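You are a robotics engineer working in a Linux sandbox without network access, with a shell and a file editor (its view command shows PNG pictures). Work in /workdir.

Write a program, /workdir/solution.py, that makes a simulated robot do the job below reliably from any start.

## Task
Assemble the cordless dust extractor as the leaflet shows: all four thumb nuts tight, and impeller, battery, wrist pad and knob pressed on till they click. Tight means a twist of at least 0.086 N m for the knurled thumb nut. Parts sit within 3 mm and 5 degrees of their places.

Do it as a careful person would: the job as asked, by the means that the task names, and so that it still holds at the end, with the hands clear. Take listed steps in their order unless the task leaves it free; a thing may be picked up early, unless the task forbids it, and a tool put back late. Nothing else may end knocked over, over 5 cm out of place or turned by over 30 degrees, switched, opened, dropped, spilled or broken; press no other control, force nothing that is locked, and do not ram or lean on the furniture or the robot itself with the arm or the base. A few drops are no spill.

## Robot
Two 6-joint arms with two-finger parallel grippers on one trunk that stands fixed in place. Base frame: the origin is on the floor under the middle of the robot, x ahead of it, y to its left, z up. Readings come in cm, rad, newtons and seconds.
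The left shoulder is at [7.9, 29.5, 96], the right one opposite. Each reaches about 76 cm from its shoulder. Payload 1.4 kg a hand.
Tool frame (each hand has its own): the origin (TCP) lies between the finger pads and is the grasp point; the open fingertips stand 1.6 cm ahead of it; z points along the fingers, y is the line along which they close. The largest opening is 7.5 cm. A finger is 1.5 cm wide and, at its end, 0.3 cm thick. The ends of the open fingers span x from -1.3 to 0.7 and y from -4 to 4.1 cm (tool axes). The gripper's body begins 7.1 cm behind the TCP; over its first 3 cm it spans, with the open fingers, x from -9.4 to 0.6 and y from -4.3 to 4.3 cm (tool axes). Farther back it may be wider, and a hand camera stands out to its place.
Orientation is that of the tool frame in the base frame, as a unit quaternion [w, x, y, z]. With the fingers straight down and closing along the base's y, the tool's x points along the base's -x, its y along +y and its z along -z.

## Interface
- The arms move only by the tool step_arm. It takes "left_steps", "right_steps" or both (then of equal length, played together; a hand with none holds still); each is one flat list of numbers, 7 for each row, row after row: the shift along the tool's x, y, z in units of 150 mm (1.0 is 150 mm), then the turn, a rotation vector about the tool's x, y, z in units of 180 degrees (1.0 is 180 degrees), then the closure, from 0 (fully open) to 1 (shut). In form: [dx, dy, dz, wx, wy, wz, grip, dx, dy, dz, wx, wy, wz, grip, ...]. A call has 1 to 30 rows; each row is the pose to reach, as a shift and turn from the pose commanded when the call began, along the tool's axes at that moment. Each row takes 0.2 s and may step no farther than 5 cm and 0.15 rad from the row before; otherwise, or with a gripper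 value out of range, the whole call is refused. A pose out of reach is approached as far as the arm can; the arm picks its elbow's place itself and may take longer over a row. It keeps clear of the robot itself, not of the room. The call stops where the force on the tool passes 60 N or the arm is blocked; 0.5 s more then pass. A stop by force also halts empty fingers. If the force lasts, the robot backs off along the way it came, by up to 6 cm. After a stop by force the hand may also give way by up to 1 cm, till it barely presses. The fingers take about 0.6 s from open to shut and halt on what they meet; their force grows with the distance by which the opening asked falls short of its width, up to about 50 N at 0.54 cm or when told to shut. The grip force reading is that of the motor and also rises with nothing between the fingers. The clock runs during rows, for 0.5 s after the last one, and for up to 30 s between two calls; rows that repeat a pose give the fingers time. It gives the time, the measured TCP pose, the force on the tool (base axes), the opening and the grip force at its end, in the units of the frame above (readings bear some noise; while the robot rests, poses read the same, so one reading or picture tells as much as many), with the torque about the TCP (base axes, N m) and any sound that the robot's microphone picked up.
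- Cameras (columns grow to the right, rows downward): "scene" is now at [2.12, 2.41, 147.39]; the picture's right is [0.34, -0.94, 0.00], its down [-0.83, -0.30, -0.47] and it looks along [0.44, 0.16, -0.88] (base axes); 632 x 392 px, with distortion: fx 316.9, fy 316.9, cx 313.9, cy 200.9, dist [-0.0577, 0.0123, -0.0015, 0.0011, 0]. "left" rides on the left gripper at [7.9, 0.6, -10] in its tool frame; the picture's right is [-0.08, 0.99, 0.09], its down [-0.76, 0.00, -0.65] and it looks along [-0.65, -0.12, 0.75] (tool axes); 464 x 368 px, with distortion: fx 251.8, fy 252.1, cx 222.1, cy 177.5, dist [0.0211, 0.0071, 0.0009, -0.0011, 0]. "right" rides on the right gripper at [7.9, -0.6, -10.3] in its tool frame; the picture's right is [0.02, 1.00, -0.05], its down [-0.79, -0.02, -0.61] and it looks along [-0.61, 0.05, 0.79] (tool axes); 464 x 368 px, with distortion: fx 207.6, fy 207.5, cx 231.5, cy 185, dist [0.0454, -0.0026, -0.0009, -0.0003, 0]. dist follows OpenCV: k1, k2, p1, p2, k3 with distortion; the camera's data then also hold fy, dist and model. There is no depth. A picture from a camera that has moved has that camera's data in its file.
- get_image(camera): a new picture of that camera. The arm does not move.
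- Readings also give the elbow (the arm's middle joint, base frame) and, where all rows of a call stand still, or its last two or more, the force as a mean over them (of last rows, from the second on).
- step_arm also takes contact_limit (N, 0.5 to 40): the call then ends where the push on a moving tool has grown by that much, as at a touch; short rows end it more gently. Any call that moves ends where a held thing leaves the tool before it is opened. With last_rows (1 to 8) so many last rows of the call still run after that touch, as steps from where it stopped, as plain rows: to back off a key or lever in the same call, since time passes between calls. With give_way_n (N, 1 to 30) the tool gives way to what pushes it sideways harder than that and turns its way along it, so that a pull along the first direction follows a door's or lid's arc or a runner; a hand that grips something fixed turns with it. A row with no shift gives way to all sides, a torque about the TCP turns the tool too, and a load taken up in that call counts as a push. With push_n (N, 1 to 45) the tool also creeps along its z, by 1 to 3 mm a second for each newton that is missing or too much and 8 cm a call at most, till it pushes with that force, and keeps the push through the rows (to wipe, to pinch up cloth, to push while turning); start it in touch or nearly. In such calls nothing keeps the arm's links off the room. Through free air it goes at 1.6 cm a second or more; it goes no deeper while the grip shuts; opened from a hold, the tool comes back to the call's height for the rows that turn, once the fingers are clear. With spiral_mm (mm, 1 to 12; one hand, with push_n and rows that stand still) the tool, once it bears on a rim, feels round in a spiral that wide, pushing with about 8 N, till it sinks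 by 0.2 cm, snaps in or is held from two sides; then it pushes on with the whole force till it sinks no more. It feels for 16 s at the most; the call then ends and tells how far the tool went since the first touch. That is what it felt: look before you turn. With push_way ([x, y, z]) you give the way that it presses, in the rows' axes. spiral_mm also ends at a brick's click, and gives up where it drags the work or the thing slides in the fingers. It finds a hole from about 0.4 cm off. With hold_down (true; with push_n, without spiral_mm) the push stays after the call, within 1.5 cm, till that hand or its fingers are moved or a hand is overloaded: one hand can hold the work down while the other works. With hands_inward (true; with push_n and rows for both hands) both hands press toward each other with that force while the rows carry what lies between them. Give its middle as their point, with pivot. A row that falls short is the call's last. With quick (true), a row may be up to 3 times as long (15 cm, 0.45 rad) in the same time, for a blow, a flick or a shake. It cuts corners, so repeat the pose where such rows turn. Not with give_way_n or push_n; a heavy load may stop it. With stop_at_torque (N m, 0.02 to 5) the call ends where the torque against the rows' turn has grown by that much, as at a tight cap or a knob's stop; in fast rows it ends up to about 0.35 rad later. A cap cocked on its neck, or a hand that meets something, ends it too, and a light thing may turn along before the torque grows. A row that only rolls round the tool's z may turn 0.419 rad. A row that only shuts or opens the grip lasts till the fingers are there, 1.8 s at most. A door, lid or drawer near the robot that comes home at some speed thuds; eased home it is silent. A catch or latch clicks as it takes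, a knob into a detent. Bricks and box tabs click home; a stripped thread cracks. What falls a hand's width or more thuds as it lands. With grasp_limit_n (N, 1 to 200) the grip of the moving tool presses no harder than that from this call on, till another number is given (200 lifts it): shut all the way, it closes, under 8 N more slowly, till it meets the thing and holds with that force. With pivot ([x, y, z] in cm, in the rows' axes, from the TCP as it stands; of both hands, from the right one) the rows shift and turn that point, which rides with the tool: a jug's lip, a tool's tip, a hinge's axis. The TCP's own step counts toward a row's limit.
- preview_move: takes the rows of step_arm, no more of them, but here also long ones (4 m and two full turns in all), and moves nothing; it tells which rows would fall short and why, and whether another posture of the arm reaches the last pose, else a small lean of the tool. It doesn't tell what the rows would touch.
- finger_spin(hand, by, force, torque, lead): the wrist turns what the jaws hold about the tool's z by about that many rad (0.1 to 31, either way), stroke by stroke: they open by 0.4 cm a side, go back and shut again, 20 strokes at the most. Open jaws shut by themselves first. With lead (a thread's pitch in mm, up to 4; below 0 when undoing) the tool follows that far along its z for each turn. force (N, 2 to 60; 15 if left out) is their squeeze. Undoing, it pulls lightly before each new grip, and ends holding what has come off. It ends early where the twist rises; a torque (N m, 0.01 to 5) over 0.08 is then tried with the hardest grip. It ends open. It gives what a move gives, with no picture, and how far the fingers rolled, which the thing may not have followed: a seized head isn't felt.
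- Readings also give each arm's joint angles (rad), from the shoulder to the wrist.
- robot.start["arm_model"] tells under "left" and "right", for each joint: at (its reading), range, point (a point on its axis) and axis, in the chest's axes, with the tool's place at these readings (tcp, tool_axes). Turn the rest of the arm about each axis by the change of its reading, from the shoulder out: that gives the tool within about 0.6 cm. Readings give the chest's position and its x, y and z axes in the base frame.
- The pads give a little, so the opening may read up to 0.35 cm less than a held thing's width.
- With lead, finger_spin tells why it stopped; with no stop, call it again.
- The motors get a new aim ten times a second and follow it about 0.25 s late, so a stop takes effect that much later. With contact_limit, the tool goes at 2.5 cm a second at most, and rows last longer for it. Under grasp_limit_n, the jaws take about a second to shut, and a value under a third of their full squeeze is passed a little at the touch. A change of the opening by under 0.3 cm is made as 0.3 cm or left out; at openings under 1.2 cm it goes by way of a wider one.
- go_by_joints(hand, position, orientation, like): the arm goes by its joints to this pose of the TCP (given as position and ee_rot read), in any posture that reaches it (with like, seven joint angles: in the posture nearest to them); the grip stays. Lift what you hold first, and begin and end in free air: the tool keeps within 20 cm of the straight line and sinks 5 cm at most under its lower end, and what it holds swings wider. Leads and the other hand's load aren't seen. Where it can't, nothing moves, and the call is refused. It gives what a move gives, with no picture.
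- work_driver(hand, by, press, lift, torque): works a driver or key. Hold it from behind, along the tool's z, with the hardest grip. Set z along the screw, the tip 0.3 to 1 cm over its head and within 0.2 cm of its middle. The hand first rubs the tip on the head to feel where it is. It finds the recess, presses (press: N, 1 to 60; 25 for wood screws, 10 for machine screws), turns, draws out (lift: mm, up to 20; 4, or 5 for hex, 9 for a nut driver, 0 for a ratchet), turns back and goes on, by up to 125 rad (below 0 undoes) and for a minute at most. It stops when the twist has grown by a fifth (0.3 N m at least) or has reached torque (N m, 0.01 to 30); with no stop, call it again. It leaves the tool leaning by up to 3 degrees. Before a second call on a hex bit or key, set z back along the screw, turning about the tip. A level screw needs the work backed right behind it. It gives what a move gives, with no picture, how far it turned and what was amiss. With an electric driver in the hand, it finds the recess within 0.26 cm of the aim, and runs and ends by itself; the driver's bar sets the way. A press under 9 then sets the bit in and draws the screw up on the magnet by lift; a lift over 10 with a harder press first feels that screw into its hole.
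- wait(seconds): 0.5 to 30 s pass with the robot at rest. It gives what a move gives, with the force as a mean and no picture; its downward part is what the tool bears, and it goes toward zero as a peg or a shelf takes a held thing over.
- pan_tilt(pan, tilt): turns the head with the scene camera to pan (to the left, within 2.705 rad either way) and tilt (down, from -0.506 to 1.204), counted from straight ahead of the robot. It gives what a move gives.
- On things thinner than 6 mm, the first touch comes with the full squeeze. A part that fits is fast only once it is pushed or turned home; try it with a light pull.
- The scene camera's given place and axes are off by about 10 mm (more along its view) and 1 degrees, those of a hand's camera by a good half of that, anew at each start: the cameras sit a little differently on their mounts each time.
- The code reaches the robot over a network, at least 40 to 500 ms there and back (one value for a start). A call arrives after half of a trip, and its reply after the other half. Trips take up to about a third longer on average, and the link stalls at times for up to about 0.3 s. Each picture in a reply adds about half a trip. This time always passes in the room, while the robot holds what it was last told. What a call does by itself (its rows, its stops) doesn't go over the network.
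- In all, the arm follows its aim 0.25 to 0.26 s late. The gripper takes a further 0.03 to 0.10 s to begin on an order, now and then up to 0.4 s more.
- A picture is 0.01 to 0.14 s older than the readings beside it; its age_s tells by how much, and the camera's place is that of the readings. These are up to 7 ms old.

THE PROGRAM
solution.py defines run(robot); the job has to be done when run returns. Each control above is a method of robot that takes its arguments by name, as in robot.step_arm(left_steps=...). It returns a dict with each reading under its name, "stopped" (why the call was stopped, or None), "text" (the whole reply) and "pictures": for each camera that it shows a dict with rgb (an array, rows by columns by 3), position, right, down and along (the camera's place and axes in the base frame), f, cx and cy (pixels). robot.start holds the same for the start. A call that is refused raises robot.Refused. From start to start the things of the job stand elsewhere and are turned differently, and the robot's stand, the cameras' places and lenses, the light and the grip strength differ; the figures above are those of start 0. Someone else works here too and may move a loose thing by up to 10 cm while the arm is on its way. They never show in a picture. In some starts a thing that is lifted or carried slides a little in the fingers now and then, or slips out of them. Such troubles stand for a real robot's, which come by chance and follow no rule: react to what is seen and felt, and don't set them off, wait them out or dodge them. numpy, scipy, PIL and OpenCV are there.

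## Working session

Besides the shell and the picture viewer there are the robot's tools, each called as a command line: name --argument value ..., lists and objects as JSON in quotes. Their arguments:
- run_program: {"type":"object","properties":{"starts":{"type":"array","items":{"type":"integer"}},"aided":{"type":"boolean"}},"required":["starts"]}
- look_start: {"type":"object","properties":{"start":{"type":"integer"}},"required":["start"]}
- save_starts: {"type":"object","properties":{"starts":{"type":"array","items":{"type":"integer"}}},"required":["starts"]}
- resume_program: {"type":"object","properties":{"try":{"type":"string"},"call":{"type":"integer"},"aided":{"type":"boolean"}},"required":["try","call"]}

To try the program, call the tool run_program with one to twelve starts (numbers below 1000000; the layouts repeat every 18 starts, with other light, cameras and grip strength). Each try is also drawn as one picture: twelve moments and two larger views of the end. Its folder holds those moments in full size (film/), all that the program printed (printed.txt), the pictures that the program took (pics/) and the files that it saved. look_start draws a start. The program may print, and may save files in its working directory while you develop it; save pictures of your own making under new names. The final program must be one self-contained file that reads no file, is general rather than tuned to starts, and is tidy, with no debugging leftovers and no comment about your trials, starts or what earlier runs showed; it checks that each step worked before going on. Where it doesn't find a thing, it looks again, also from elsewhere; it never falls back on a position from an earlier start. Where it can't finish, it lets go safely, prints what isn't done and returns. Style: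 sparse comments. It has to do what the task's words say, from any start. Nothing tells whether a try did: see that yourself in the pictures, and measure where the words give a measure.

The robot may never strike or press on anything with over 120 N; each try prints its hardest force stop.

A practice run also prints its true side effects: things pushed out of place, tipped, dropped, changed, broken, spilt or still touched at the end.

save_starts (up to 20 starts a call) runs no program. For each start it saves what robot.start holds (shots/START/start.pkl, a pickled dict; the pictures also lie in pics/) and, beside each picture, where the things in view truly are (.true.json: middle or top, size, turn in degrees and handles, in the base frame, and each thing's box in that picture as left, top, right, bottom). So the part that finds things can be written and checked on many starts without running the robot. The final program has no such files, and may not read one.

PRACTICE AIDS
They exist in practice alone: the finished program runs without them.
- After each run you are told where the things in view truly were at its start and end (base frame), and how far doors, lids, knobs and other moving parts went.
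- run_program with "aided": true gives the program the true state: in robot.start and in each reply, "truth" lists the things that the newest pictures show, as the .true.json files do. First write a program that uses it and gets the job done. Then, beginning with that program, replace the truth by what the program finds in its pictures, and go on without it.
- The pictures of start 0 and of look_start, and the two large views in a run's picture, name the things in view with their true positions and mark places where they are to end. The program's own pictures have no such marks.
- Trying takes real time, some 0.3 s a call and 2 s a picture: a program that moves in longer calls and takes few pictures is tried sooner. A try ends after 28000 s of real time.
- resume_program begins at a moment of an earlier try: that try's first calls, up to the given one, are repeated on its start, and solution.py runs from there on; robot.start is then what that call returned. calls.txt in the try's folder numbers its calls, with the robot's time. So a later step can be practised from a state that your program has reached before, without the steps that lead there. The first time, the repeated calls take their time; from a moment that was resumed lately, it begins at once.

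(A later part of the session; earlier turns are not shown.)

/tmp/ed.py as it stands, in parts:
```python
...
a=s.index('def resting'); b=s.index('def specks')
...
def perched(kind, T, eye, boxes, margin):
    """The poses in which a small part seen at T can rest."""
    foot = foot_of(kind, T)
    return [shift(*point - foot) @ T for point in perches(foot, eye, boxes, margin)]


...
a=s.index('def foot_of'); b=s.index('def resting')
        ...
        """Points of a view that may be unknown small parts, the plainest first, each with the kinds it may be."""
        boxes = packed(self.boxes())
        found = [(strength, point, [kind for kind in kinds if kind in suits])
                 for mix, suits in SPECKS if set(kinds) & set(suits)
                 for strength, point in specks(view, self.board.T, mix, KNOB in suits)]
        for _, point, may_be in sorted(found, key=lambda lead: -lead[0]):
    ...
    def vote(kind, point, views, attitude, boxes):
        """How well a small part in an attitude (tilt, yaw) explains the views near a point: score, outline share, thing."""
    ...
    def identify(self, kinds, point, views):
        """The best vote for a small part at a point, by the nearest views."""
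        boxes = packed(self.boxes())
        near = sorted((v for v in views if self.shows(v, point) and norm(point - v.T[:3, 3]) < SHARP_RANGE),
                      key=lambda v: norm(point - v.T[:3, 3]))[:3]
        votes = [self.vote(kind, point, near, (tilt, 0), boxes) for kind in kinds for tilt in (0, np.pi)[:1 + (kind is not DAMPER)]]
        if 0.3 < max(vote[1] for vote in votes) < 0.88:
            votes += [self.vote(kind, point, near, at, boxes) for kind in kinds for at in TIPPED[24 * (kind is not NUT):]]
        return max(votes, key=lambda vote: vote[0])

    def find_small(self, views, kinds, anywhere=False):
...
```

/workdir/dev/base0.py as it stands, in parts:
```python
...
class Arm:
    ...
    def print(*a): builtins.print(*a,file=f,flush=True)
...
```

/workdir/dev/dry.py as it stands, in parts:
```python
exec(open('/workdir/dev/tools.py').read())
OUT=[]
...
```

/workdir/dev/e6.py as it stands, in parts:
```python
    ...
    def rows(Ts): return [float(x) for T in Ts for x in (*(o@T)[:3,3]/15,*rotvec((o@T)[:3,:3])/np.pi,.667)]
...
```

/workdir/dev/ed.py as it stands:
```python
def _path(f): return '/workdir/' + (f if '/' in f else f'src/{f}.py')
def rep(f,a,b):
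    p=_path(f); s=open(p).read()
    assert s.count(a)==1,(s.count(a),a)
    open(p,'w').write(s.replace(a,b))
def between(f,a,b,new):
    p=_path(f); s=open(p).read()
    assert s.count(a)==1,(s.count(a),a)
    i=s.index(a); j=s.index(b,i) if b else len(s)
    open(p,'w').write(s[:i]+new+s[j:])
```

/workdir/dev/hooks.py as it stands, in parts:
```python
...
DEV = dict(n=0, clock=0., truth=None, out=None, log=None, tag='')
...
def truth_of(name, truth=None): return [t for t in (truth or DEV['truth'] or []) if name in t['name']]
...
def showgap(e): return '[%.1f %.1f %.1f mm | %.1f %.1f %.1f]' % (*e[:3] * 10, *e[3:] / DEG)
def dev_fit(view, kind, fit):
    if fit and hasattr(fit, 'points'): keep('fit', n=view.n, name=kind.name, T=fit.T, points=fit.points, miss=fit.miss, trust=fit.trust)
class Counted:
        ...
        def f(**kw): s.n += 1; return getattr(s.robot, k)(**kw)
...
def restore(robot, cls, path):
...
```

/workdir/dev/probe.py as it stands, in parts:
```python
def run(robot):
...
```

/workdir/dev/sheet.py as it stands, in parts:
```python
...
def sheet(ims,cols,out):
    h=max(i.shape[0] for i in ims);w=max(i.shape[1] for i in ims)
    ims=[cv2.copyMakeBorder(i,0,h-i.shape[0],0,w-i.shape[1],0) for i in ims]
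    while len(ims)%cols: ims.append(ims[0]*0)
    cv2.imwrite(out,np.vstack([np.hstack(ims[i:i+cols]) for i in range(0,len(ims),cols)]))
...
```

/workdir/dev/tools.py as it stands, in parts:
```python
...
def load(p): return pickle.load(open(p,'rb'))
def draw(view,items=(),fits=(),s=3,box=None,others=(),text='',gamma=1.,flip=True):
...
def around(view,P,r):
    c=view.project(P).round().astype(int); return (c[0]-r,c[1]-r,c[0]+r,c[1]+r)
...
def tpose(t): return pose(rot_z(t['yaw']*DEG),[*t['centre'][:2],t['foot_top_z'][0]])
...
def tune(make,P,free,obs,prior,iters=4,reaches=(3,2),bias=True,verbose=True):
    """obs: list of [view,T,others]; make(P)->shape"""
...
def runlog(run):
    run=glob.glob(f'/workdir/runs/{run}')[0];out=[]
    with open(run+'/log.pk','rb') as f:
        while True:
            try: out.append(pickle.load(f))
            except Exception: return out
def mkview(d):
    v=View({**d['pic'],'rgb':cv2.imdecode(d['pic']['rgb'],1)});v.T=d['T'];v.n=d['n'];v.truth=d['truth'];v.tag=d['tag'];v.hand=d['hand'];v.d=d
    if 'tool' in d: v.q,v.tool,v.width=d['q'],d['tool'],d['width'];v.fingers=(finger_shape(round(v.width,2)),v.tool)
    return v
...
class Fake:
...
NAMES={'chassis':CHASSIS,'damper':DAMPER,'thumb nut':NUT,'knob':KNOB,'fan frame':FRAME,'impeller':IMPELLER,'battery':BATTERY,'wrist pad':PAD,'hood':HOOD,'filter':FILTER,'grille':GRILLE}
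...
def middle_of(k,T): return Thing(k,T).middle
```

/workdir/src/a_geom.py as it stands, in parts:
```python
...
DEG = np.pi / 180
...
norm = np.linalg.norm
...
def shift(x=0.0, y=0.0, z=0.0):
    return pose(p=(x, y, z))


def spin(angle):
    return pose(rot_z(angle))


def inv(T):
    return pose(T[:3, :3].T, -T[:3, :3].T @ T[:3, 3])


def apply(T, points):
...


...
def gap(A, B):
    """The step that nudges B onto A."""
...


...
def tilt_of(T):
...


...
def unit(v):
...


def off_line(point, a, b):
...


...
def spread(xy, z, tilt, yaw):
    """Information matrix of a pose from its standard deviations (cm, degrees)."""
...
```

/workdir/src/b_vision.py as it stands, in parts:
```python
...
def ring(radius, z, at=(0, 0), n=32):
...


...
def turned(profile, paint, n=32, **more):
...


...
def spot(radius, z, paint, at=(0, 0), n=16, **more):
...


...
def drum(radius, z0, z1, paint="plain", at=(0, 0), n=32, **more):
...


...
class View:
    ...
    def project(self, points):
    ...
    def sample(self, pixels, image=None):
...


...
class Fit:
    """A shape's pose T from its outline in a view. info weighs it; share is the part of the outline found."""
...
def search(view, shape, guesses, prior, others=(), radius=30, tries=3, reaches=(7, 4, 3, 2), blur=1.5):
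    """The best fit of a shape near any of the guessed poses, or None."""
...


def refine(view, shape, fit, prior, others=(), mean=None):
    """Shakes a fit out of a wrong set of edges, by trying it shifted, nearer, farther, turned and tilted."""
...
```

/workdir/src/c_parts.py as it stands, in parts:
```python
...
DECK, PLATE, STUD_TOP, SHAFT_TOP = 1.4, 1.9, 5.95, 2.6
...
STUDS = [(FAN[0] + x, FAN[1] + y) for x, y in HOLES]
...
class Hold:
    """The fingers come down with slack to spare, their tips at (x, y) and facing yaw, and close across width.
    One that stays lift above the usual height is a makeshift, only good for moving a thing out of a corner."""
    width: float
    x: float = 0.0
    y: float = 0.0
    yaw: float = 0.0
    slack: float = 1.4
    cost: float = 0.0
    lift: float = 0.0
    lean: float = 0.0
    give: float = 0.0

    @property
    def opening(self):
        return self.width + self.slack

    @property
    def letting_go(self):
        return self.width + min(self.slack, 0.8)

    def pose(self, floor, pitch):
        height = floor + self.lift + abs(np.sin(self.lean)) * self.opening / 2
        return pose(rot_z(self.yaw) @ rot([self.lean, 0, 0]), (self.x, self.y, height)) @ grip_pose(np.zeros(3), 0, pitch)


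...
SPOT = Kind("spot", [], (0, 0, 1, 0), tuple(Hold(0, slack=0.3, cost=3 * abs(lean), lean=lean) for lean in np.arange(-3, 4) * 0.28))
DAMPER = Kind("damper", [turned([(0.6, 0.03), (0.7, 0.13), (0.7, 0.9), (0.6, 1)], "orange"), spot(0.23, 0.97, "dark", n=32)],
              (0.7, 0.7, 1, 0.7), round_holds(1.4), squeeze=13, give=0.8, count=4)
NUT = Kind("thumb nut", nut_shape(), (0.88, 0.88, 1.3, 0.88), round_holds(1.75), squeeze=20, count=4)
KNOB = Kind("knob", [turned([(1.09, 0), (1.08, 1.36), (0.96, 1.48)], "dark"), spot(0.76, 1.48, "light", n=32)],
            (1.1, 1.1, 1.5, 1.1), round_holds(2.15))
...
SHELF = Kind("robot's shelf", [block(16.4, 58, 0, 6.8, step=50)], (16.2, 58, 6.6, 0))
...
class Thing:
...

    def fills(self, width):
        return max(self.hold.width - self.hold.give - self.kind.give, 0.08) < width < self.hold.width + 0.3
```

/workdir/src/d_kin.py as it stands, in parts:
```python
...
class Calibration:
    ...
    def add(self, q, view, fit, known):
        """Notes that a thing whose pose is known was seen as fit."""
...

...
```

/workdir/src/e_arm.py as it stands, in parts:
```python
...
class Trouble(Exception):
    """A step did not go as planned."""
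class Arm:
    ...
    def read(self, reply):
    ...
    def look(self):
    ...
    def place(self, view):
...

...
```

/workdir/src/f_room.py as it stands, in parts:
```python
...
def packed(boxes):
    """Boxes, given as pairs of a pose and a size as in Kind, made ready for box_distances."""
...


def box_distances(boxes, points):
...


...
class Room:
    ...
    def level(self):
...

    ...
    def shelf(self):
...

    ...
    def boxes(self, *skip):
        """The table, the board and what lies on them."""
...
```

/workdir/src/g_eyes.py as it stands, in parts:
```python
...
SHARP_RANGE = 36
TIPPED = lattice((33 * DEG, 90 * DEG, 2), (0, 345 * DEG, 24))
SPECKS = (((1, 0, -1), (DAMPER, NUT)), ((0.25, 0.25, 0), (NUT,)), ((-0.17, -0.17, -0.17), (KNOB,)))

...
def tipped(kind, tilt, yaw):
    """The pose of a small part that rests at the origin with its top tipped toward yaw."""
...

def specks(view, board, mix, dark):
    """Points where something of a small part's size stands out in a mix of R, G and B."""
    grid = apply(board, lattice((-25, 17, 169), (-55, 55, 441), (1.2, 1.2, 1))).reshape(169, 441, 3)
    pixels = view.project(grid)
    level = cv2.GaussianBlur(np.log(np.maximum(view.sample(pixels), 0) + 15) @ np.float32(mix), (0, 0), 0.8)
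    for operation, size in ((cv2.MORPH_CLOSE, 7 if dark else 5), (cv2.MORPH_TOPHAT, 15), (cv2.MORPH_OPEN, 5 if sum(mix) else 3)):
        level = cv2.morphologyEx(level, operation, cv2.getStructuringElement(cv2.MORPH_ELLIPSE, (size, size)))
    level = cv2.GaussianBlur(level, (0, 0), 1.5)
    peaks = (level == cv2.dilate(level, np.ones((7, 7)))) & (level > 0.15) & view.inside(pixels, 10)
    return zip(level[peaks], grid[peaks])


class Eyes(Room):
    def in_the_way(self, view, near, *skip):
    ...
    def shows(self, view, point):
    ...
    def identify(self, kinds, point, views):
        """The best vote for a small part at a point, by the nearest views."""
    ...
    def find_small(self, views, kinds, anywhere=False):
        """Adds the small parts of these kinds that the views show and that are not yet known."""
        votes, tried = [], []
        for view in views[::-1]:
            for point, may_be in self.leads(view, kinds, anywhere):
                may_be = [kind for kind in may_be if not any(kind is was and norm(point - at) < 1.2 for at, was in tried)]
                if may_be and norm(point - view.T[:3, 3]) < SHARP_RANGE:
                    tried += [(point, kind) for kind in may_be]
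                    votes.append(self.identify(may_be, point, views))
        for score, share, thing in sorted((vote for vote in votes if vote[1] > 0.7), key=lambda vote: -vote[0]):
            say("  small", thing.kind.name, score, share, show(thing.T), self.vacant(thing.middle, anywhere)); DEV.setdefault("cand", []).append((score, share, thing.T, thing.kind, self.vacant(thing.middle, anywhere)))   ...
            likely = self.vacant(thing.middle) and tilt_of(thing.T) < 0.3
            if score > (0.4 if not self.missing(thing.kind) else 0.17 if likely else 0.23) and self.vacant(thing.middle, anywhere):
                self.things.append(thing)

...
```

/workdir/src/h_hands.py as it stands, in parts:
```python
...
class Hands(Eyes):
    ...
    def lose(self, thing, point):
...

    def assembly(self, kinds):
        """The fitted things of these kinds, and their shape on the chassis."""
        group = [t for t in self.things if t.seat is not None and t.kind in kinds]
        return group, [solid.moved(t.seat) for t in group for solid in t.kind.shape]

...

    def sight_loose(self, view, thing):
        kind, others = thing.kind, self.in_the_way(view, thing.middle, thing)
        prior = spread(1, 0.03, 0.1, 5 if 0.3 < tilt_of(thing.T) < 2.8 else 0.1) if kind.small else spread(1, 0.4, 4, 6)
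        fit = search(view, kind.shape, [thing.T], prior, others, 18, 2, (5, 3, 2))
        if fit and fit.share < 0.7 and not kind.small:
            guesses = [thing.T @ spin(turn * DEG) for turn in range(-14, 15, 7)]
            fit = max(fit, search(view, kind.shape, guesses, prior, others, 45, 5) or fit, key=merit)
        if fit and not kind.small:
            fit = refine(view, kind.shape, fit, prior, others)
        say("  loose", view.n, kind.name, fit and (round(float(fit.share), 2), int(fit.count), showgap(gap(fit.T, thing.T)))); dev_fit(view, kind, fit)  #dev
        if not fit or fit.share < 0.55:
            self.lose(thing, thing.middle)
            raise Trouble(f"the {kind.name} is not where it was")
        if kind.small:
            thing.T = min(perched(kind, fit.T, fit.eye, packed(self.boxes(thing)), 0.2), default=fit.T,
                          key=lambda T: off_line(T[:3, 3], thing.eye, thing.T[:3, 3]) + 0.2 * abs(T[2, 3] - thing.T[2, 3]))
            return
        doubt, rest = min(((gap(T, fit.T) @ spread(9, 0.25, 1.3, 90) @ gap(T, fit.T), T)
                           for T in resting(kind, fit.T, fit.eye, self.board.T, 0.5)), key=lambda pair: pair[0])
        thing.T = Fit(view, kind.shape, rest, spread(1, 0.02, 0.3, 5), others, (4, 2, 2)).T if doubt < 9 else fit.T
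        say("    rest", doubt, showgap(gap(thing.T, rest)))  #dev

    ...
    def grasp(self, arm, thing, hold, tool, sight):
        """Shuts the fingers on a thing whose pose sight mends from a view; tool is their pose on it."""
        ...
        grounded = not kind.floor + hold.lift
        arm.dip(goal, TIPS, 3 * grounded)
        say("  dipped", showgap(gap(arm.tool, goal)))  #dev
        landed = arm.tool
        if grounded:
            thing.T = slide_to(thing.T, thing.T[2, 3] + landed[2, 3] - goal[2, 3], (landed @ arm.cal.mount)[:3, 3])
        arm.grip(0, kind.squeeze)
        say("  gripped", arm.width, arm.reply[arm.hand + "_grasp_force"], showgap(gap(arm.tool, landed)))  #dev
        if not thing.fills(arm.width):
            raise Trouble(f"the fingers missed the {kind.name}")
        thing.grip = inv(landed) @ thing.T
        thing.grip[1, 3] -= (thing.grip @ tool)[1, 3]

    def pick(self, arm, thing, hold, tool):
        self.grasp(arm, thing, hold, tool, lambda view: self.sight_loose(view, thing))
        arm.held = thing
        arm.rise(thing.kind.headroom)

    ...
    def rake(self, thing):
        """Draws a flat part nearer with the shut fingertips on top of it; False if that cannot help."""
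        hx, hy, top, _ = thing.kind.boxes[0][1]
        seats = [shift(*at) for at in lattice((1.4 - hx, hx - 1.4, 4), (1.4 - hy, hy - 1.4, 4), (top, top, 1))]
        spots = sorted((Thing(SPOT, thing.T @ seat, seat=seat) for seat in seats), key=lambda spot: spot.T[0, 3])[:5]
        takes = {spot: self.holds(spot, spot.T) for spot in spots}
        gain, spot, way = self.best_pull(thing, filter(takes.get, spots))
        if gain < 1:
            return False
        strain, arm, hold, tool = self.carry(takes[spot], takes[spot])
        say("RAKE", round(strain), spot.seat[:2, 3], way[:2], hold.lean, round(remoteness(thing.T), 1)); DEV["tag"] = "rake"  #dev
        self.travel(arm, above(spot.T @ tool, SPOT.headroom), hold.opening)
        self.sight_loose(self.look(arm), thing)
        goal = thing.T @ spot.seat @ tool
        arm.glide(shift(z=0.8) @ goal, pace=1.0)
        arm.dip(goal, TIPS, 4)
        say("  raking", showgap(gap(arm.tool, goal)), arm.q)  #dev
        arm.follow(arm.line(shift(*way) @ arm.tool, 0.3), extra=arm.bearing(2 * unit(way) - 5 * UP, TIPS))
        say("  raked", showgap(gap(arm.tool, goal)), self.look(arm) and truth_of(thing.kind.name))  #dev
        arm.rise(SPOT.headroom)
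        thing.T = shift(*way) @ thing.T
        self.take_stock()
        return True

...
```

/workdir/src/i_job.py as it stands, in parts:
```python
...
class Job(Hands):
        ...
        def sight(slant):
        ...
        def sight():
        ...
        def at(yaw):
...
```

```bash
cd /workdir && cat > dev/ev_small.py <<'EOF'
exec(open('/workdir/dev/tools.py').read())
def say(*a): pass
import multiprocessing
def one(run):
    try: H=restore(Fake(),Job,run+'/'+os.path.basename(sorted(glob.glob(f'runs/{run}/cp_s*'))[0])[:-4])
    except Exception as e: return run+' -'
    V=[]; seen={}
    for d in runlog(run):
        if d['tag'] not in ('','cal','survey'): break
        if d['kind']=='view': V.append(mkview(d))
    for v in V:
        if v.hand!='scene': H.arms[v.hand=='right'].place(v)
        for t in v.truth or []:
            if not any(n==t['name'] and norm(np.subtract(c,t['centre']))<1 for n,c in seen): seen[t['name'],tuple(t['centre'])]=t
    if not seen: return run+' --'
    W=H.chassis.T@inv(tpose(truth_of('chassis',list(seen.values()))[0]))
    tr=[(k,apply(W,t['centre']),t['tilt']) for t in seen.values() for n,k in NAMES.items() if n in t['name'] and k.small]
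    H.things=[t for t in H.things if not t.kind.small]; DEV['cand']=[]; t0=time.time()
    H.find_small([v for v in V if v.hand!='scene'],[DAMPER,NUT,KNOB]); used=set(); out=[]; fs=[]
    for sc,sh,T,k,vac in DEV['cand']:
        if not vac: continue
        c=middle_of(k,T); d=[norm((t[1]-c)[:2]) for t in tr]; i=int(np.argmin(d)); acc=any(t.T is T for t in H.things)
        if d[i]<1.5:
            if i in used: continue
            used.add(i); dz=(c-tr[i][1])[2]
            if sc<.3 or not acc or tr[i][0] is not k or abs(dz)>.35 or tr[i][2]>10 or tilt_of(T)>.2: out.append('%s%s %.2f/%.2f'%('' if tr[i][0] is k else 'WRONG ',k.name[-3:],sc,sh)+(' dz%.1f'%dz if abs(dz)>.35 else '')+(' tilt%d/%d'%(tilt_of(T)/DEG,tr[i][2]) if tilt_of(T)>.2 or tr[i][2]>10 else '')+('' if acc else ' REJ'))
        elif all(norm(c-f)>2 for f in fs): fs.append(c); out.append('false %s %.2f/%.2f %s'%(k.name[-3:],sc,sh,apply(inv(H.board.T),c)[:2].round(0).astype(int))+(' ACC' if acc else ''))
    m=[(t[0].name[-3:],*apply(inv(H.board.T),t[1])[:2].round(0).astype(int).tolist()) for i,t in enumerate(tr) if i not in used]
    return '%s(%d) %.0fs '%(run[-2:],int(run.split('start')[1])%18,time.time()-t0)+'; '.join(out)+(' MISSED %s'%m if m else '')
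cv2.setNumThreads(1)
for r in multiprocessing.Pool(2).imap(one,[p[5:] for a in sys.argv[1:] for p in sorted(glob.glob(f'runs/{a}*'))]): print(r,flush=True)
EOF
sed -i 's/if vote\[1\] > 0.7), key/if vote[1] > 0.6), key/' src/g_eyes.py; OMP_NUM_THREADS=1 OPENBLAS_NUM_THREADS=1 timeout 560 python3 dev/ev_small.py 029 023 022
```

```text
55(1) 23s 
56(2) 12s false nob 0.48/0.92 [-13  11] ACC; false nob 0.14/0.69 [11 38]
58(4) 13s false nut 0.10/0.70 [-3 39] MISSED [('per', 5, 39)]
59(5) 14s false nut 0.10/0.61 [-14  28]
62(8) 12s false nob 0.58/0.98 [-10 -16] ACC; false nob 0.15/0.76 [ 5 46]
63(9) 28s nut 0.22/0.79 tilt90/90 REJ
66(12) 11s false nob 0.59/0.95 [-16 -19] ACC
67(13) 38s nut 0.17/0.74 tilt33/44 REJ; false nut 0.10/0.66 [ 4 38]
68(14) 10s nut 0.23/0.81 tilt90/90
70(16) 14s nut 0.24/0.86 tilt89/90; false nut 0.19/0.74 [ 1 40]; false nut 0.15/0.73 [-3 40]
36(0) 17s false nob 0.70/1.00 [ -3 -11] ACC; nut 0.20/0.76 tilt90/90 REJ; false nut 0.10/0.61 [-15 -19]; false nob 0.07/0.61 [ -1 -16]
37(1) 22s false nob 0.69/1.00 [ -6 -15] ACC
39(3) 10s false nob 0.64/0.99 [-12 -36] ACC; false nut 0.15/0.71 [ 2 39] MISSED [('per', -1, 40), ('nut', 0, -40)]
40(4) 11s false nob 0.69/0.99 [-16 -19] ACC; false nob 0.11/0.63 [-14  33] MISSED [('per', 5, 39), ('per', 1, 40), ('nut', -14, -38)]
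45(9) 18s nut 0.16/0.72 tilt90/90 REJ
46(10) 30s false nob 0.58/0.98 [-12  -1] ACC
48(12) 9s false nob 0.55/0.92 [-16 -19] ACC
52(16) 7s false nob 0.53/0.98 [-13  -2] ACC; nut 0.16/0.72 tilt89/90 REJ
36(0) 17s false nob 0.69/1.00 [ -3 -11] ACC; nut 0.19/0.79 tilt90/90 REJ; false nut 0.13/0.63 [ 15 -11]
39(3) 13s false nob 0.66/1.00 [-12 -36] ACC; false nut 0.17/0.72 [ 4 39]; false nut 0.11/0.68 [  0 -17]; nut 0.10/0.80 tilt89/0 REJ MISSED [('per', -1, 40)]
41(5) 15s false nob 0.65/1.00 [-16  -2] ACC
42(6) 7s nob 0.61/1.00 tilt179/180
43(7) 36s false nut 0.14/0.66 [14  8]; false nut 0.13/0.64 [14 11]
44(8) 14s false nob 0.62/0.99 [-10 -16] ACC
46(10) 25s false nob 0.60/0.99 [-12  -1] ACC; nut 0.29/0.70 tilt179/0
48(12) 11s false nob 0.59/0.96 [-16 -19] ACC
50(14) 19s nut 0.12/0.67 tilt90/90 REJ
52(16) 7s false nob 0.53/0.99 [-13  -2] ACC; nut 0.17/0.74 tilt89/90 REJ
```

```bash
cd /workdir && sed -i 's/lattice((33 \* DEG, 90/lattice((43 * DEG, 90/' src/g_eyes.py && cat > /tmp/t1.py <<'EOF'
exec(open('/workdir/dev/tools.py').read())
def say(*a): pass
out=[]
for run in ['029_start63','029_start67','029_start68','029_start70','023_start36','023_start45','023_start52','022_start36','022_start50','022_start52']:
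    H=restore(Fake(),Job,run+'/'+os.path.basename(sorted(glob.glob(f'runs/{run}/cp_s*'))[0])[:-4]); V=[]
    for d in runlog(run):
        if d['tag'] not in ('','cal','survey'): break
        if d['kind']=='view': V.append(mkview(d))
    W=H.chassis.T@inv(tpose(truth_of('chassis',V[0].truth)[0])); t=[t for v in V for t in truth_of('nut',v.truth) if t['tilt']>20][0]; p=apply(W,t['centre'])
    V=[H.arms[v.hand=='right'].place(v) for v in V if v.hand!='scene']
    near=sorted((v for v in V if H.shows(v,p)),key=lambda v:norm(v.T[:3,3]-p))[:4]
    sc,sh,th=H.identify([NUT],p,V); print(run,np.round([sc,sh,tilt_of(th.T)/DEG,np.arctan2(th.T[1,2],th.T[0,2])/DEG],2),t['tilt'],t['yaw'])
    out.append((run,H.board.T,p,th.T,[dict(v.d,T=v.T,tool=v.tool) for v in near]))
pickle.dump(out,open('/tmp/tipped.pkl','wb'))
EOF
cat > /tmp/t2.py <<'EOF'
exec(open('/workdir/dev/tools.py').read())
ims=[]
for run,B,p,T,ds in load('/tmp/tipped.pkl'):
    for d in ds[:3]:
        v=mkview(d); f=search(v,NUT.shape,[T],spread(1,.03,.3,3),[v.fingers],10,2,(3,2,2)); r=int(1.5*v.focal[0]/((p-v.T[:3,3])@v.T[:3,2]))
        ims.append(draw(v,fits=[f],s=80/r,box=around(v,middle_of(NUT,f.T),r),text='%s %.2f'%(run[-2:],f.share),gamma=.7)[:159,:159])
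sheet(ims,9,'v/a.png')
EOF
python3 /tmp/t1.py && python3 /tmp/t2.py
```

```text
029_start63 [   0.32    0.88   90.06 -179.93] 90 89.0
029_start67 [   0.27    0.88   43.05 -164.97] 44 104.0Traceback (most recent call last):
  File "/tmp/t1.py", line 12, in <module>
    sc,sh,th=H.identify([NUT],p,V); print(run,np.round([sc,sh,tilt_of(th.T)/DEG,np.arctan2(th.T[1,2],th.T[0,2])/DEG],2),t['tilt'],t['yaw'])
                                                                      ^^^^
AttributeError: 'NoneType' object has no attribute 'T'
```

View /workdir/v/a.png

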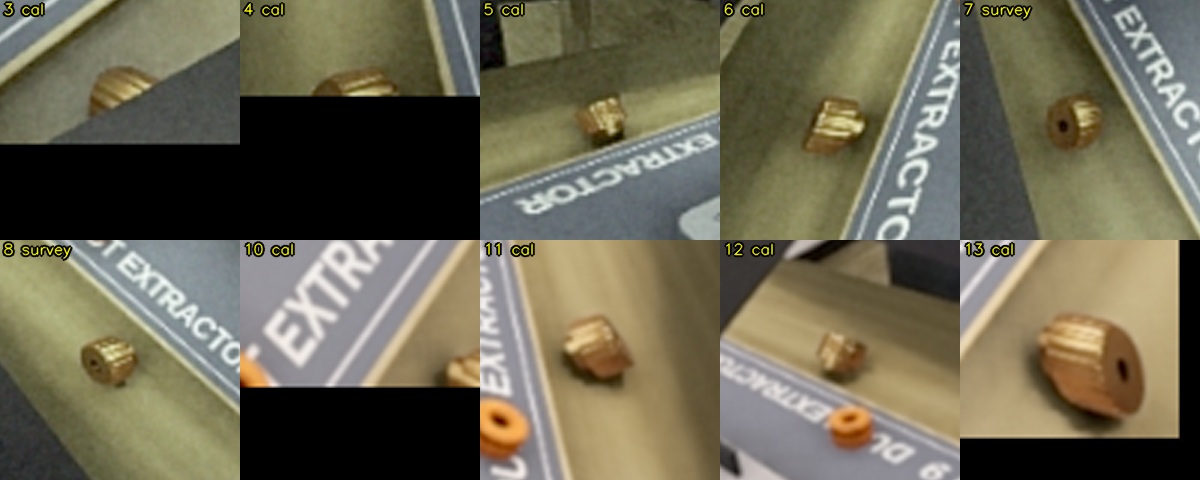

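```bash
cd /workdir && sed -i 's/^    near=sorted/    H.things=[t for t in H.things if not t.kind.small]; near=sorted/' /tmp/t1.py && python3 /tmp/t1.py && python3 /tmp/t2.py
```

```text
029_start63 [   0.32    0.88   90.06 -179.93] 90 89.0
029_start67 [   0.27    0.88   43.05 -164.97] 44 104.0
029_start68 [   0.23    0.81   90.08 -179.49] 90 91.0
029_start70 [   0.26    0.88   90.   -174.34] 90 98.0
023_start36 [   0.18    0.75   90.01 -168.25] 90 -79.0
023_start45 [  0.15   0.72  90.02 178.37] 90 87.0
023_start52 [   0.16    0.72   90.   -166.94] 90 99.0
022_start36 [   0.19    0.79   90.06 -168.37] 90 -79.0
022_start50 [ 0.12  0.66 90.04  0.14] 90 92.0
022_start52 [   0.16    0.72   89.99 -169.27] 90 99.0
```

View /workdir/v/a.png

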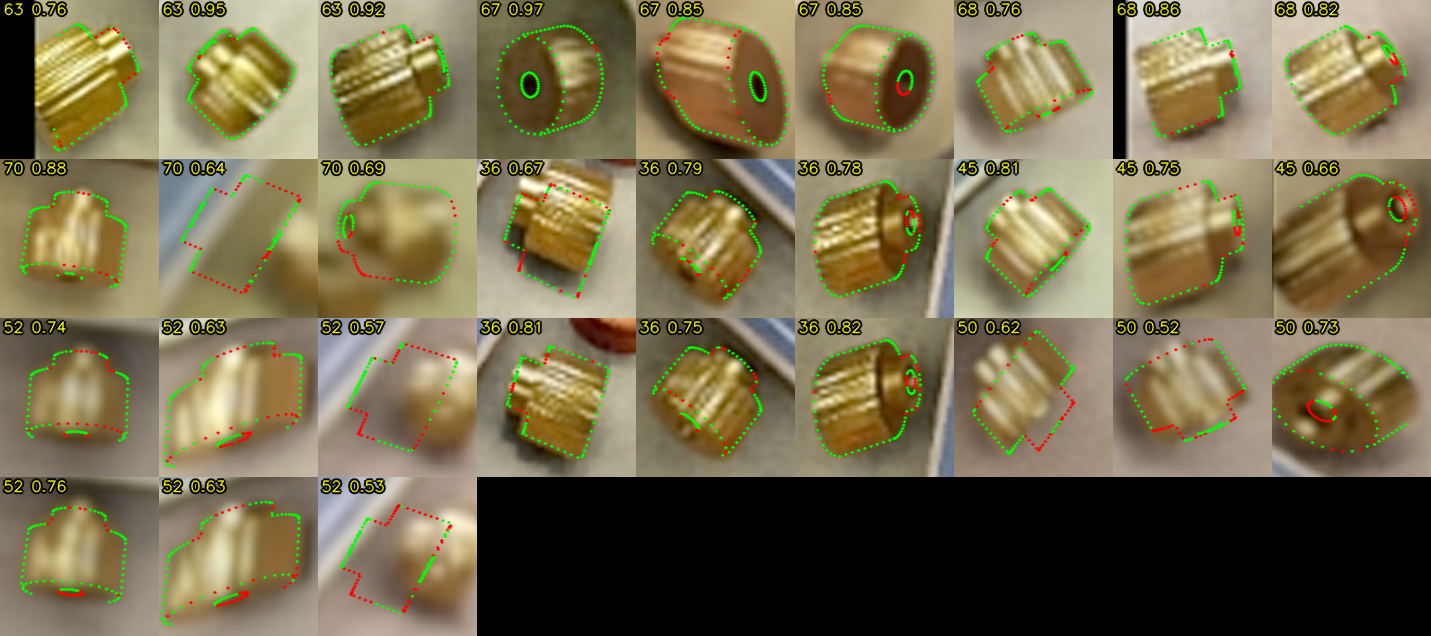

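```bash
cd /workdir && cat > /tmp/t3.py <<'EOF'
exec(open('/workdir/dev/tools.py').read())
def say(*a): pass
import multiprocessing
def one(run):
    try: H=restore(Fake(),Job,run+'/'+os.path.basename(sorted(glob.glob(f'runs/{run}/cp_s*'))[0])[:-4])
    except Exception as e: return []
    V=[]; seen={}
    for d in runlog(run):
        if d['tag'] not in ('','cal','survey'): break
        if d['kind']=='view': V.append(mkview(d))
    for v in V:
        if v.hand!='scene': H.arms[v.hand=='right'].place(v)
        for t in v.truth or []:
            if not any(n==t['name'] and norm(np.subtract(c,t['centre']))<1 for n,c in seen): seen[t['name'],tuple(t['centre'])]=t
    W=H.chassis.T@inv(tpose(truth_of('chassis',list(seen.values()))[0]))
    tr=[(k,apply(W,t['centre']),t['tilt']) for t in seen.values() for n,k in NAMES.items() if n in t['name'] and k.small]
    H.things=[t for t in H.things if t.kind is not NUT]; DEV['cand']=[]; V=[v for v in V if v.hand!='scene']
    H.find_small(V,[NUT]); H.things=[t for t in H.things if t.kind is not NUT]; out=[]
    for sc,sh,T,k,vac in DEV['cand']:
        c=middle_of(k,T)
        if not vac or any(norm(c-o[2])<2 for o in out): continue
        d=[norm((t[1]-c)[:2]) for t in tr]; i=int(np.argmin(d)); near=sorted((v for v in V if H.shows(v,c) and norm(v.T[:3,3]-c)<36),key=lambda v:norm(v.T[:3,3]-c))[:3]
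        out.append((run,H.board.T,c,T,[dict(v.d,T=v.T,tool=v.tool) for v in near],sc,sh,(tr[i][0].name[-3:],tr[i][2]) if d[i]<1.5 else None))
    return out
cv2.setNumThreads(1)
R=sum(multiprocessing.Pool(2).map(one,[p[5:] for a in ('029','023','022') for p in sorted(glob.glob(f'runs/{a}*'))],1),[])
pickle.dump(R,open('/tmp/cands.pkl','wb')); ims=[]
for run,B,c,T,ds,sc,sh,lab in R:
    if lab and lab[0]=='nut': continue
    v=mkview(ds[0]); r=int(2.5*v.focal[0]/((c-v.T[:3,3])@v.T[:3,2])); f=search(v,NUT.shape,[T],spread(1,.03,.3,3),[v.fingers],10,2,(3,2,2))
    ims.append(draw(v,fits=[f],s=80/r,box=around(v,c,r),text='%s %.2f/%.2f %d'%(run[-2:],sc,sh,len(ds)),gamma=.7)[:159,:159])
print(len(R),len(ims)); sheet(ims,8,'v/a.png')
EOF
OMP_NUM_THREADS=1 OPENBLAS_NUM_THREADS=1 timeout 560 python3 /tmp/t3.py
```

```text
Traceback (most recent call last):
  File "/tmp/t3.py", line 30, in <module>
    v=mkview(ds[0]); r=int(2.5*v.focal[0]/((c-v.T[:3,3])@v.T[:3,2])); f=search(v,NUT.shape,[T],spread(1,.03,.3,3),[v.fingers],10,2,(3,2,2))
             ~~^^^
IndexError: list index out of range
```

View /workdir/v/a.png

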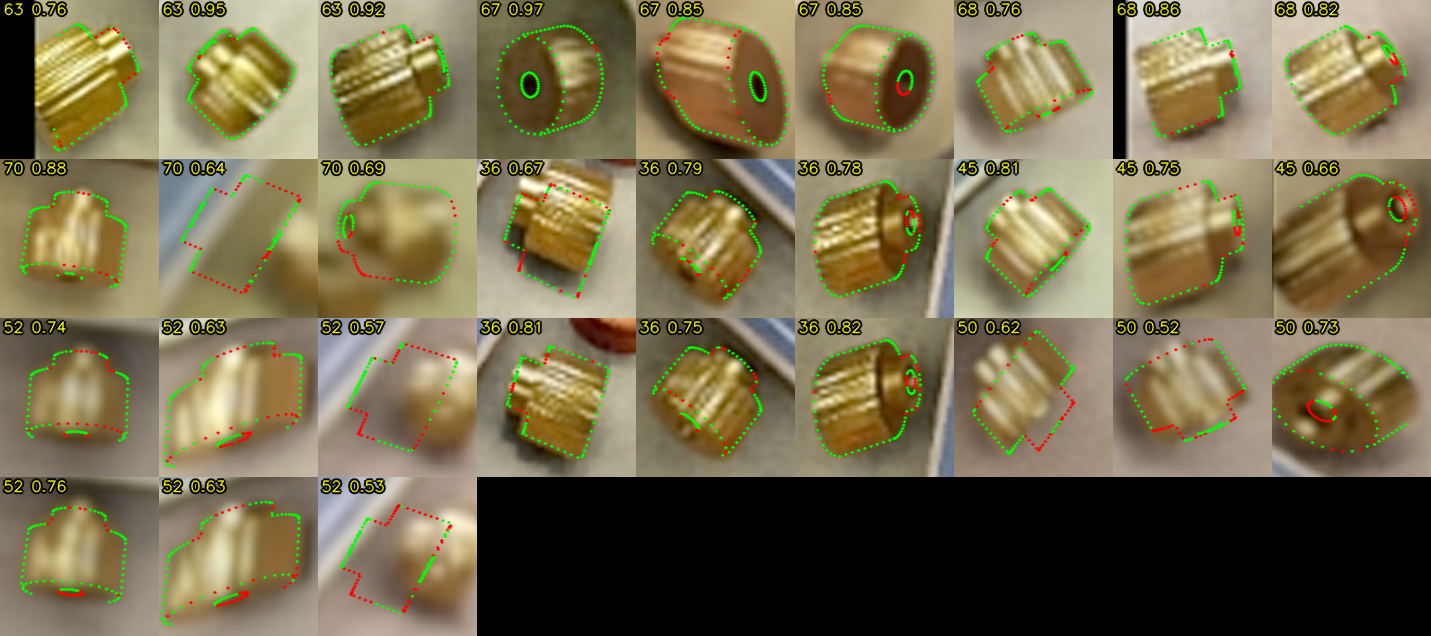

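```bash
cd /workdir && cat > /tmp/t4.py <<'EOF'
exec(open('/workdir/dev/tools.py').read())
R=load('/tmp/cands.pkl'); ims=[]
for run,B,c,T,ds,sc,sh,lab in R:
    if lab and lab[0]=='nut' or not ds: continue
    v=mkview(ds[0]); r=int(2.5*v.focal[0]/((c-v.T[:3,3])@v.T[:3,2])); f=search(v,NUT.shape,[T],spread(1,.03,.3,3),[v.fingers],10,2,(3,2,2))
    ims.append(draw(v,fits=[f],s=70/r,box=around(v,c,r),text='%s %.2f/%.2f %d'%(run[-2:],sc,sh,len(ds)),gamma=.7)[:139,:139])
print(len(R),len(ims)); sheet(ims,8,'v/a.png')
EOF
python3 /tmp/t4.py
```

```text
128 15
```

View /workdir/v/a.png

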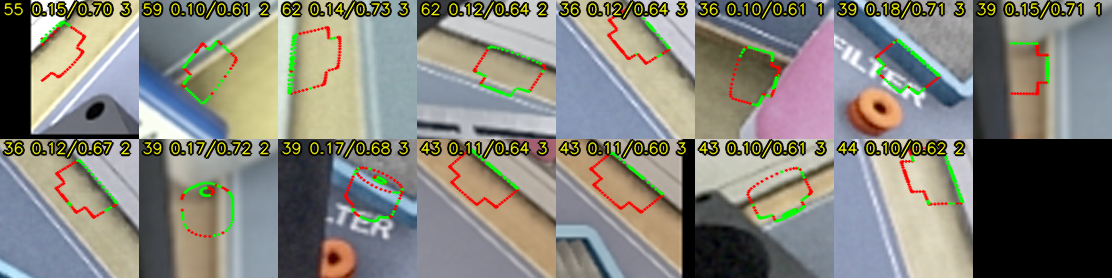

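```bash
cd /workdir && cat > /tmp/t5.py <<'EOF'
exec(open('/workdir/dev/tools.py').read())
R=load('/tmp/cands.pkl'); rows={}
for run,B,c,T,ds,sc,sh,lab in R:
    if not ds: continue
    g=[];sp=[]
    for d in ds:
        v=mkview(d); f=search(v,NUT.shape,[T],spread(1,.03,.3,3),[v.fingers],6,1,(2,2))
        if not f: continue
        m=middle_of(NUT,f.T); P=m+np.vstack([ring(r,0,n=12) for r in (.3,.5)])@v.T[:3,:3].T
        col=v.sample(v.project(P)[None])[0]; g.append(np.log(col.sum(1)+30).std())
        sp.append(max([a for a,b in specks(v,B,SPECKS[0][0],False) if off_line(b,v.T[:3,3],m)<.9]+[0]))
    rows.setdefault('false' if not lab or lab[0]!='nut' else 'tipped' if lab[1]>10 else 'up',[]).append((sc,sh,np.median(g),np.mean(sp)))
for k,r in rows.items(): r=np.array(sorted(r)); print(k,len(r)); print(r[:16].T.round(2))
EOF
python3 /tmp/t5.py
```

```text
up 99
[[0.29 0.3  0.38 0.39 0.42 0.44 0.45 0.45 0.46 0.46 0.47 0.47 0.48 0.48 0.48 0.48]
 [0.7  0.68 0.87 0.88 0.8  0.89 0.82 0.91 0.93 0.96 0.88 0.88 0.85 0.97 0.91 0.91]
 [0.37 0.39 0.29 0.29 0.11 0.48 0.14 0.31 0.35 0.32 0.34 0.42 0.54 0.43 0.41 0.31]
 [1.11 1.11 0.5  0.5  0.   0.81 0.   1.09 0.54 0.98 0.57 0.66 0.42 0.72 0.56 0.28]]
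false 15
[[0.1  0.1  0.1  0.1  0.11 0.11 0.12 0.12 0.12 0.14 0.15 0.15 0.17 0.17 0.18]
 [0.61 0.61 0.61 0.62 0.6  0.64 0.67 0.64 0.64 0.73 0.71 0.7  0.68 0.72 0.71]
 [0.12 0.37 0.16 0.04 0.19 0.17 0.17 0.07 0.05 0.04 0.13 0.1  0.38 0.2  0.45]
 [0.3  0.35 0.15 0.   0.24 0.25 0.14 0.33 0.1  0.11 0.37 0.26 0.   0.2  0.  ]]
tipped 10
[[0.12 0.16 0.16 0.17 0.19 0.2  0.22 0.23 0.24 0.27]
 [0.67 0.72 0.72 0.74 0.79 0.76 0.79 0.81 0.86 0.88]
 [0.22 0.25 0.39 0.26 0.33 0.36 0.36 0.35 0.24 0.62]
 [0.43 0.41 0.47 0.42 0.81 0.87 0.77 0.54 0.34 0.49]]
```

```bash
cd /workdir && python3 - <<'EOF'
exec(open('/workdir/dev/ed.py').read())
rep('g_eyes',"    return zip(level[peaks], grid[peaks])","    return list(zip(level[peaks], grid[peaks]))")
rep('g_eyes',"""        boxes = packed(self.boxes())
        found = [(strength, point, [kind for kind in kinds if kind in suits])
                 for mix, suits in SPECKS if set(kinds) & set(suits)
                 for strength, point in specks(view, self.board.T, mix, KNOB in suits)]""","""        boxes = packed(self.boxes())
        found = [(strength, point, [kind for kind in kinds if kind in suits])
                 for mix, suits in SPECKS if set(kinds) & set(suits) for strength, point in specks(view, self.board.T, mix)]""")
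rep('g_eyes',"def specks(view, board, mix, dark):","def specks(view, board, mix):")
rep('g_eyes',"7 if dark else 5","7 if sum(mix) < 0 else 5")
rep('g_eyes',"SPECKS = (((1, 0, -1), (DAMPER, NUT)),","WARM = 1, 0, -1\nSPECKS = ((WARM, (DAMPER, NUT)),")
rep('g_eyes',"""        return max(votes, key=lambda vote: vote[0])
""","""        score, share, thing = max(votes, key=lambda vote: vote[0])
        if share > 0.6 and thing.kind is NUT and thing.lying:  # on wood it has a faint outline, but a warmer colour
            warmth = [max((strength for strength, at in specks(view, self.board.T, WARM)
                           if off_line(at, view.T[:3, 3], thing.middle) < 0.9), default=0) for view in near]
            score += 0.3 * min(np.mean(warmth), 0.5) - 0.04
        return score, share, thing
""")
rep('g_eyes',"if vote[1] > 0.6), key","if vote[1] > 0.65), key")
rep('c_parts',"""    def fills(self, width):""","""    @property
    def lying(self):
        return self.kind.small and 0.3 < tilt_of(self.T) < 2.8

    def fills(self, width):""")
between('h_hands',"    def sight_loose(self","        doubt, rest = min(","""    def sight_small(self, view, thing):
        kind, prior = thing.kind, spread(1, 0.03, 0.1, 5 if thing.lying else 0.1)
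        fit = search(view, kind.shape, [thing.T], prior, self.in_the_way(view, thing.middle, thing), 18, 2, (5, 3, 2))
        say("  loose", view.n, kind.name, fit and (round(float(fit.share), 2), int(fit.count), showgap(gap(fit.T, thing.T)))); dev_fit(view, kind, fit)  #dev
        screened = box_distances(packed([(self.shelf.T, SHELF.size)]), np.linspace(thing.middle, view.T[:3, 3], 30)).min() < 1
        if screened and not (fit and fit.share > 0.7 and fit.count > 40):
            return
        if not fit or fit.share < (0.42 if thing.lying else 0.5):
            self.miss(thing)
        T = min(perched(kind, fit.T, fit.eye, packed(self.boxes(thing)), 0.2), default=fit.T,
                key=lambda at: off_line(at[:3, 3], thing.eye, thing.T[:3, 3]) + 0.2 * abs(at[2, 3] - thing.T[2, 3]))
        # A grazing view tells little about how far off the part is.
        ray, back = T[:3, 3] - fit.eye, gap(thing.T, T)[:3]
        weighted = ray * [1, 1, 10]
        thing.T = shift(*ray * (weighted @ back) / (weighted @ ray)) @ T if abs(back[2]) < 0.45 else T

    def sight_large(self, view, thing):
        kind, others, prior = thing.kind, self.in_the_way(view, thing.middle, thing), spread(1, 0.4, 4, 6)
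        fit = search(view, kind.shape, [thing.T], prior, others, 18, 2, (5, 3, 2))
        if fit and fit.share < 0.7:
            guesses = [thing.T @ spin(turn * DEG) for turn in range(-14, 15, 7)]
            fit = max(fit, search(view, kind.shape, guesses, prior, others, 45, 5) or fit, key=merit)
        fit = fit and refine(view, kind.shape, fit, prior, others)
        say("  loose", view.n, kind.name, fit and (round(float(fit.share), 2), int(fit.count), showgap(gap(fit.T, thing.T)))); dev_fit(view, kind, fit)  #dev
        if not fit or fit.share < 0.55:
            self.miss(thing)
""")
rep('h_hands',"""    def assembly(self, kinds):""","""    def miss(self, thing):
        self.lose(thing, thing.middle)
        raise Trouble(f"the {thing.kind.name} is not where it was")

    def assembly(self, kinds):""")
rep('h_hands',"""        self.grasp(arm, thing, hold, tool, lambda view: self.sight_loose(view, thing))
""","""        sight = self.sight_small if thing.kind.small else self.sight_large
        self.grasp(arm, thing, hold, tool, lambda view: sight(view, thing))
""")
rep('h_hands',"        self.sight_loose(self.look(arm), thing)","        self.sight_large(self.look(arm), thing)")
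rep('h_hands',"""        if not thing.fills(arm.width):
            raise Trouble(f"the fingers missed the {kind.name}")
""","""        if not thing.fills(arm.width):
            if kind in (DAMPER, NUT, KNOB):
                self.lose(thing, thing.middle)
            raise Trouble(f"the fingers missed the {kind.name}")
""")
EOF
grep -n sight_loose src/*.py dev/*.py | cut -c1-120; cat > /tmp/d1.py <<'EOF'
exec(open('/workdir/dev/tools.py').read())
obs=[]
for run in sorted(glob.glob('runs/029_*')):
    L=runlog(run[5:]); V={d['n']:d for d in L if d['kind']=='view'}
    for d in L:
        if d['kind']=='fit' and d['name']=='damper' and d['tag']=='pick damper' and len(d['miss'])>60 and (abs(d['miss'])<.9).mean()>.5:
            v=mkview(V[d['n']]); obs.append([v,d['T'],[v.fingers]])
el=np.array([np.arcsin(unit(o[0].T[:3,3]-o[1][:3,3])[2])/DEG for o in obs]); print(len(obs),np.percentile(el,[0,10,50,90,100]))
make=lambda P:[turned([(P['r']-P['c'],0),(P['r'],P['d']),(P['r'],P['h']-P['d']),(P['r']-P['c'],P['h'])],'orange'),spot(P['hr'],P['hz'],'dark',n=32)]
for sel in (el<33,(el>33)&(el<42),el>42,el>0):
    tune(make,dict(r=.7,c=.07,d=.07,h=1.,hr=.23,hz=.97),['r','h','hr','hz'],[o for o,s in zip(obs,sel) if s],spread(1,.03,.1,.1),iters=2,bias=False)
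for S in (DAMPER.shape,make(dict(r=.7,c=.05,d=.05,h=1.,hr=.23,hz=.98)),make(dict(r=.7,c=.08,d=.08,h=1.02,hr=.23,hz=1.))):
    s=np.array([Fit(o[0],S,o[1],spread(1,.03,.1,.1),o[2],(5,3,2)).share for o in obs]); print(s[el<33].mean(),s[el>33].mean(),np.sort(s)[:5])
EOF
python3 /tmp/d1.py
```

```text
dev/dry.py:28:    sight_loose=sight_held=take_stock=peek=sight_base
103 [22.94 33.34 42.47 64.55 79.92]
0 [0.35 0.8 ] bias -0.0 0.015
1 [0.29 0.88] bias -0.0 {'r': 0.697, 'h': 1.013, 'hr': 0.218, 'hz': 0.955}
0 [0.33 0.85] bias -0.0 0.021
1 [0.29 0.87] bias -0.0 {'r': 0.698, 'h': 1.007, 'hr': 0.239, 'hz': 0.922}
0 [0.34 0.88] bias -0.0 0.059
1 [0.23 0.92] bias -0.0 {'r': 0.704, 'h': 0.992, 'hr': 0.229, 'hz': 0.863}
0 [0.33 0.86] bias -0.0 0.037
1 [0.25 0.92] bias -0.0 {'r': 0.701, 'h': 1.004, 'hr': 0.233, 'hz': 0.878}
0.7790831345480383 0.8493663442729659 [0.28 0.42 0.43 0.66 0.67]
0.8065789473684211 0.8542096850670706 [0.28 0.4  0.43 0.72 0.72]
0.7710526315789472 0.8303171592645278 [0.31 0.4  0.43 0.58 0.58]
```

```bash
cd /workdir && python3 - <<'EOF'
exec(open('/workdir/dev/ed.py').read())
rep('c_parts','turned([(0.6, 0.03), (0.7, 0.13), (0.7, 0.9), (0.6, 1)], "orange"), spot(0.23, 0.97,','turned([(0.63, 0), (0.7, 0.07), (0.7, 0.93), (0.63, 1)], "orange"), spot(0.23, 0.93,')
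rep('dev/dry.py','sight_loose=','sight_small=sight_large=')
EOF
cat /tmp/fr2.py | head -30; cat > /tmp/n1.py <<'EOF'
exec(open('/workdir/dev/tools.py').read())
ims=[]
for run in ['029_start62','029_start56','029_start66','029_start67']:
    L=runlog(run); F={}
    for d in L:
        if d['kind']=='fit': F.setdefault(d['n'],{})[d['name']]=d
    V=[d for d in L if d['kind']=='view' and d['tag']=='put thumb nut'][:5]
    for d in V:
        v=mkview(d); f=F.get(d['n'],{}); it=[]
        if 'chassis' in f: it=[([drum(0.2,5.4,STUD_TOP,'light',at,n=12,step=.1) for at in STUDS],f['chassis']['T'])]
        ims.append(draw(v,it,[type('F',(),x) for x in f.values()],s=2.6,box=around(v,apply(v.tool,(0,0,2.2)),46),text=f"{run[-2:]}:{d['n']}",gamma=.7))
sheet(ims,5,'v/a.png')
EOF
python3 /tmp/n1.py
```

```text
exec(open('/workdir/dev/tools.py').read())
obs=load('/tmp/nutobs.pkl'); R={}
for o in obs:
    v=o[1]; T=o[2]; W=rot_z(-yaw_of(inv(T)@v['tool']@pose(FINGERS_DOWN))); e=W@((inv(T)@o[6]['thumb nut'])[:3,3]-o[8])*10
    t=min(truth_of('nut',v['truth']),key=lambda t:norm(np.array(t['centre'])-v['tool'][:3,3]))
    R.setdefault(o[0],[]).append('%s(%.1f %.1f %.1f t%d)'%(v['hand'][0],*e,t['tilt']))
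for k in R:
    if k[:3]=='029' or k[-2:] in('t1','11'): print(k,*R[k][:7])
print(t)
```

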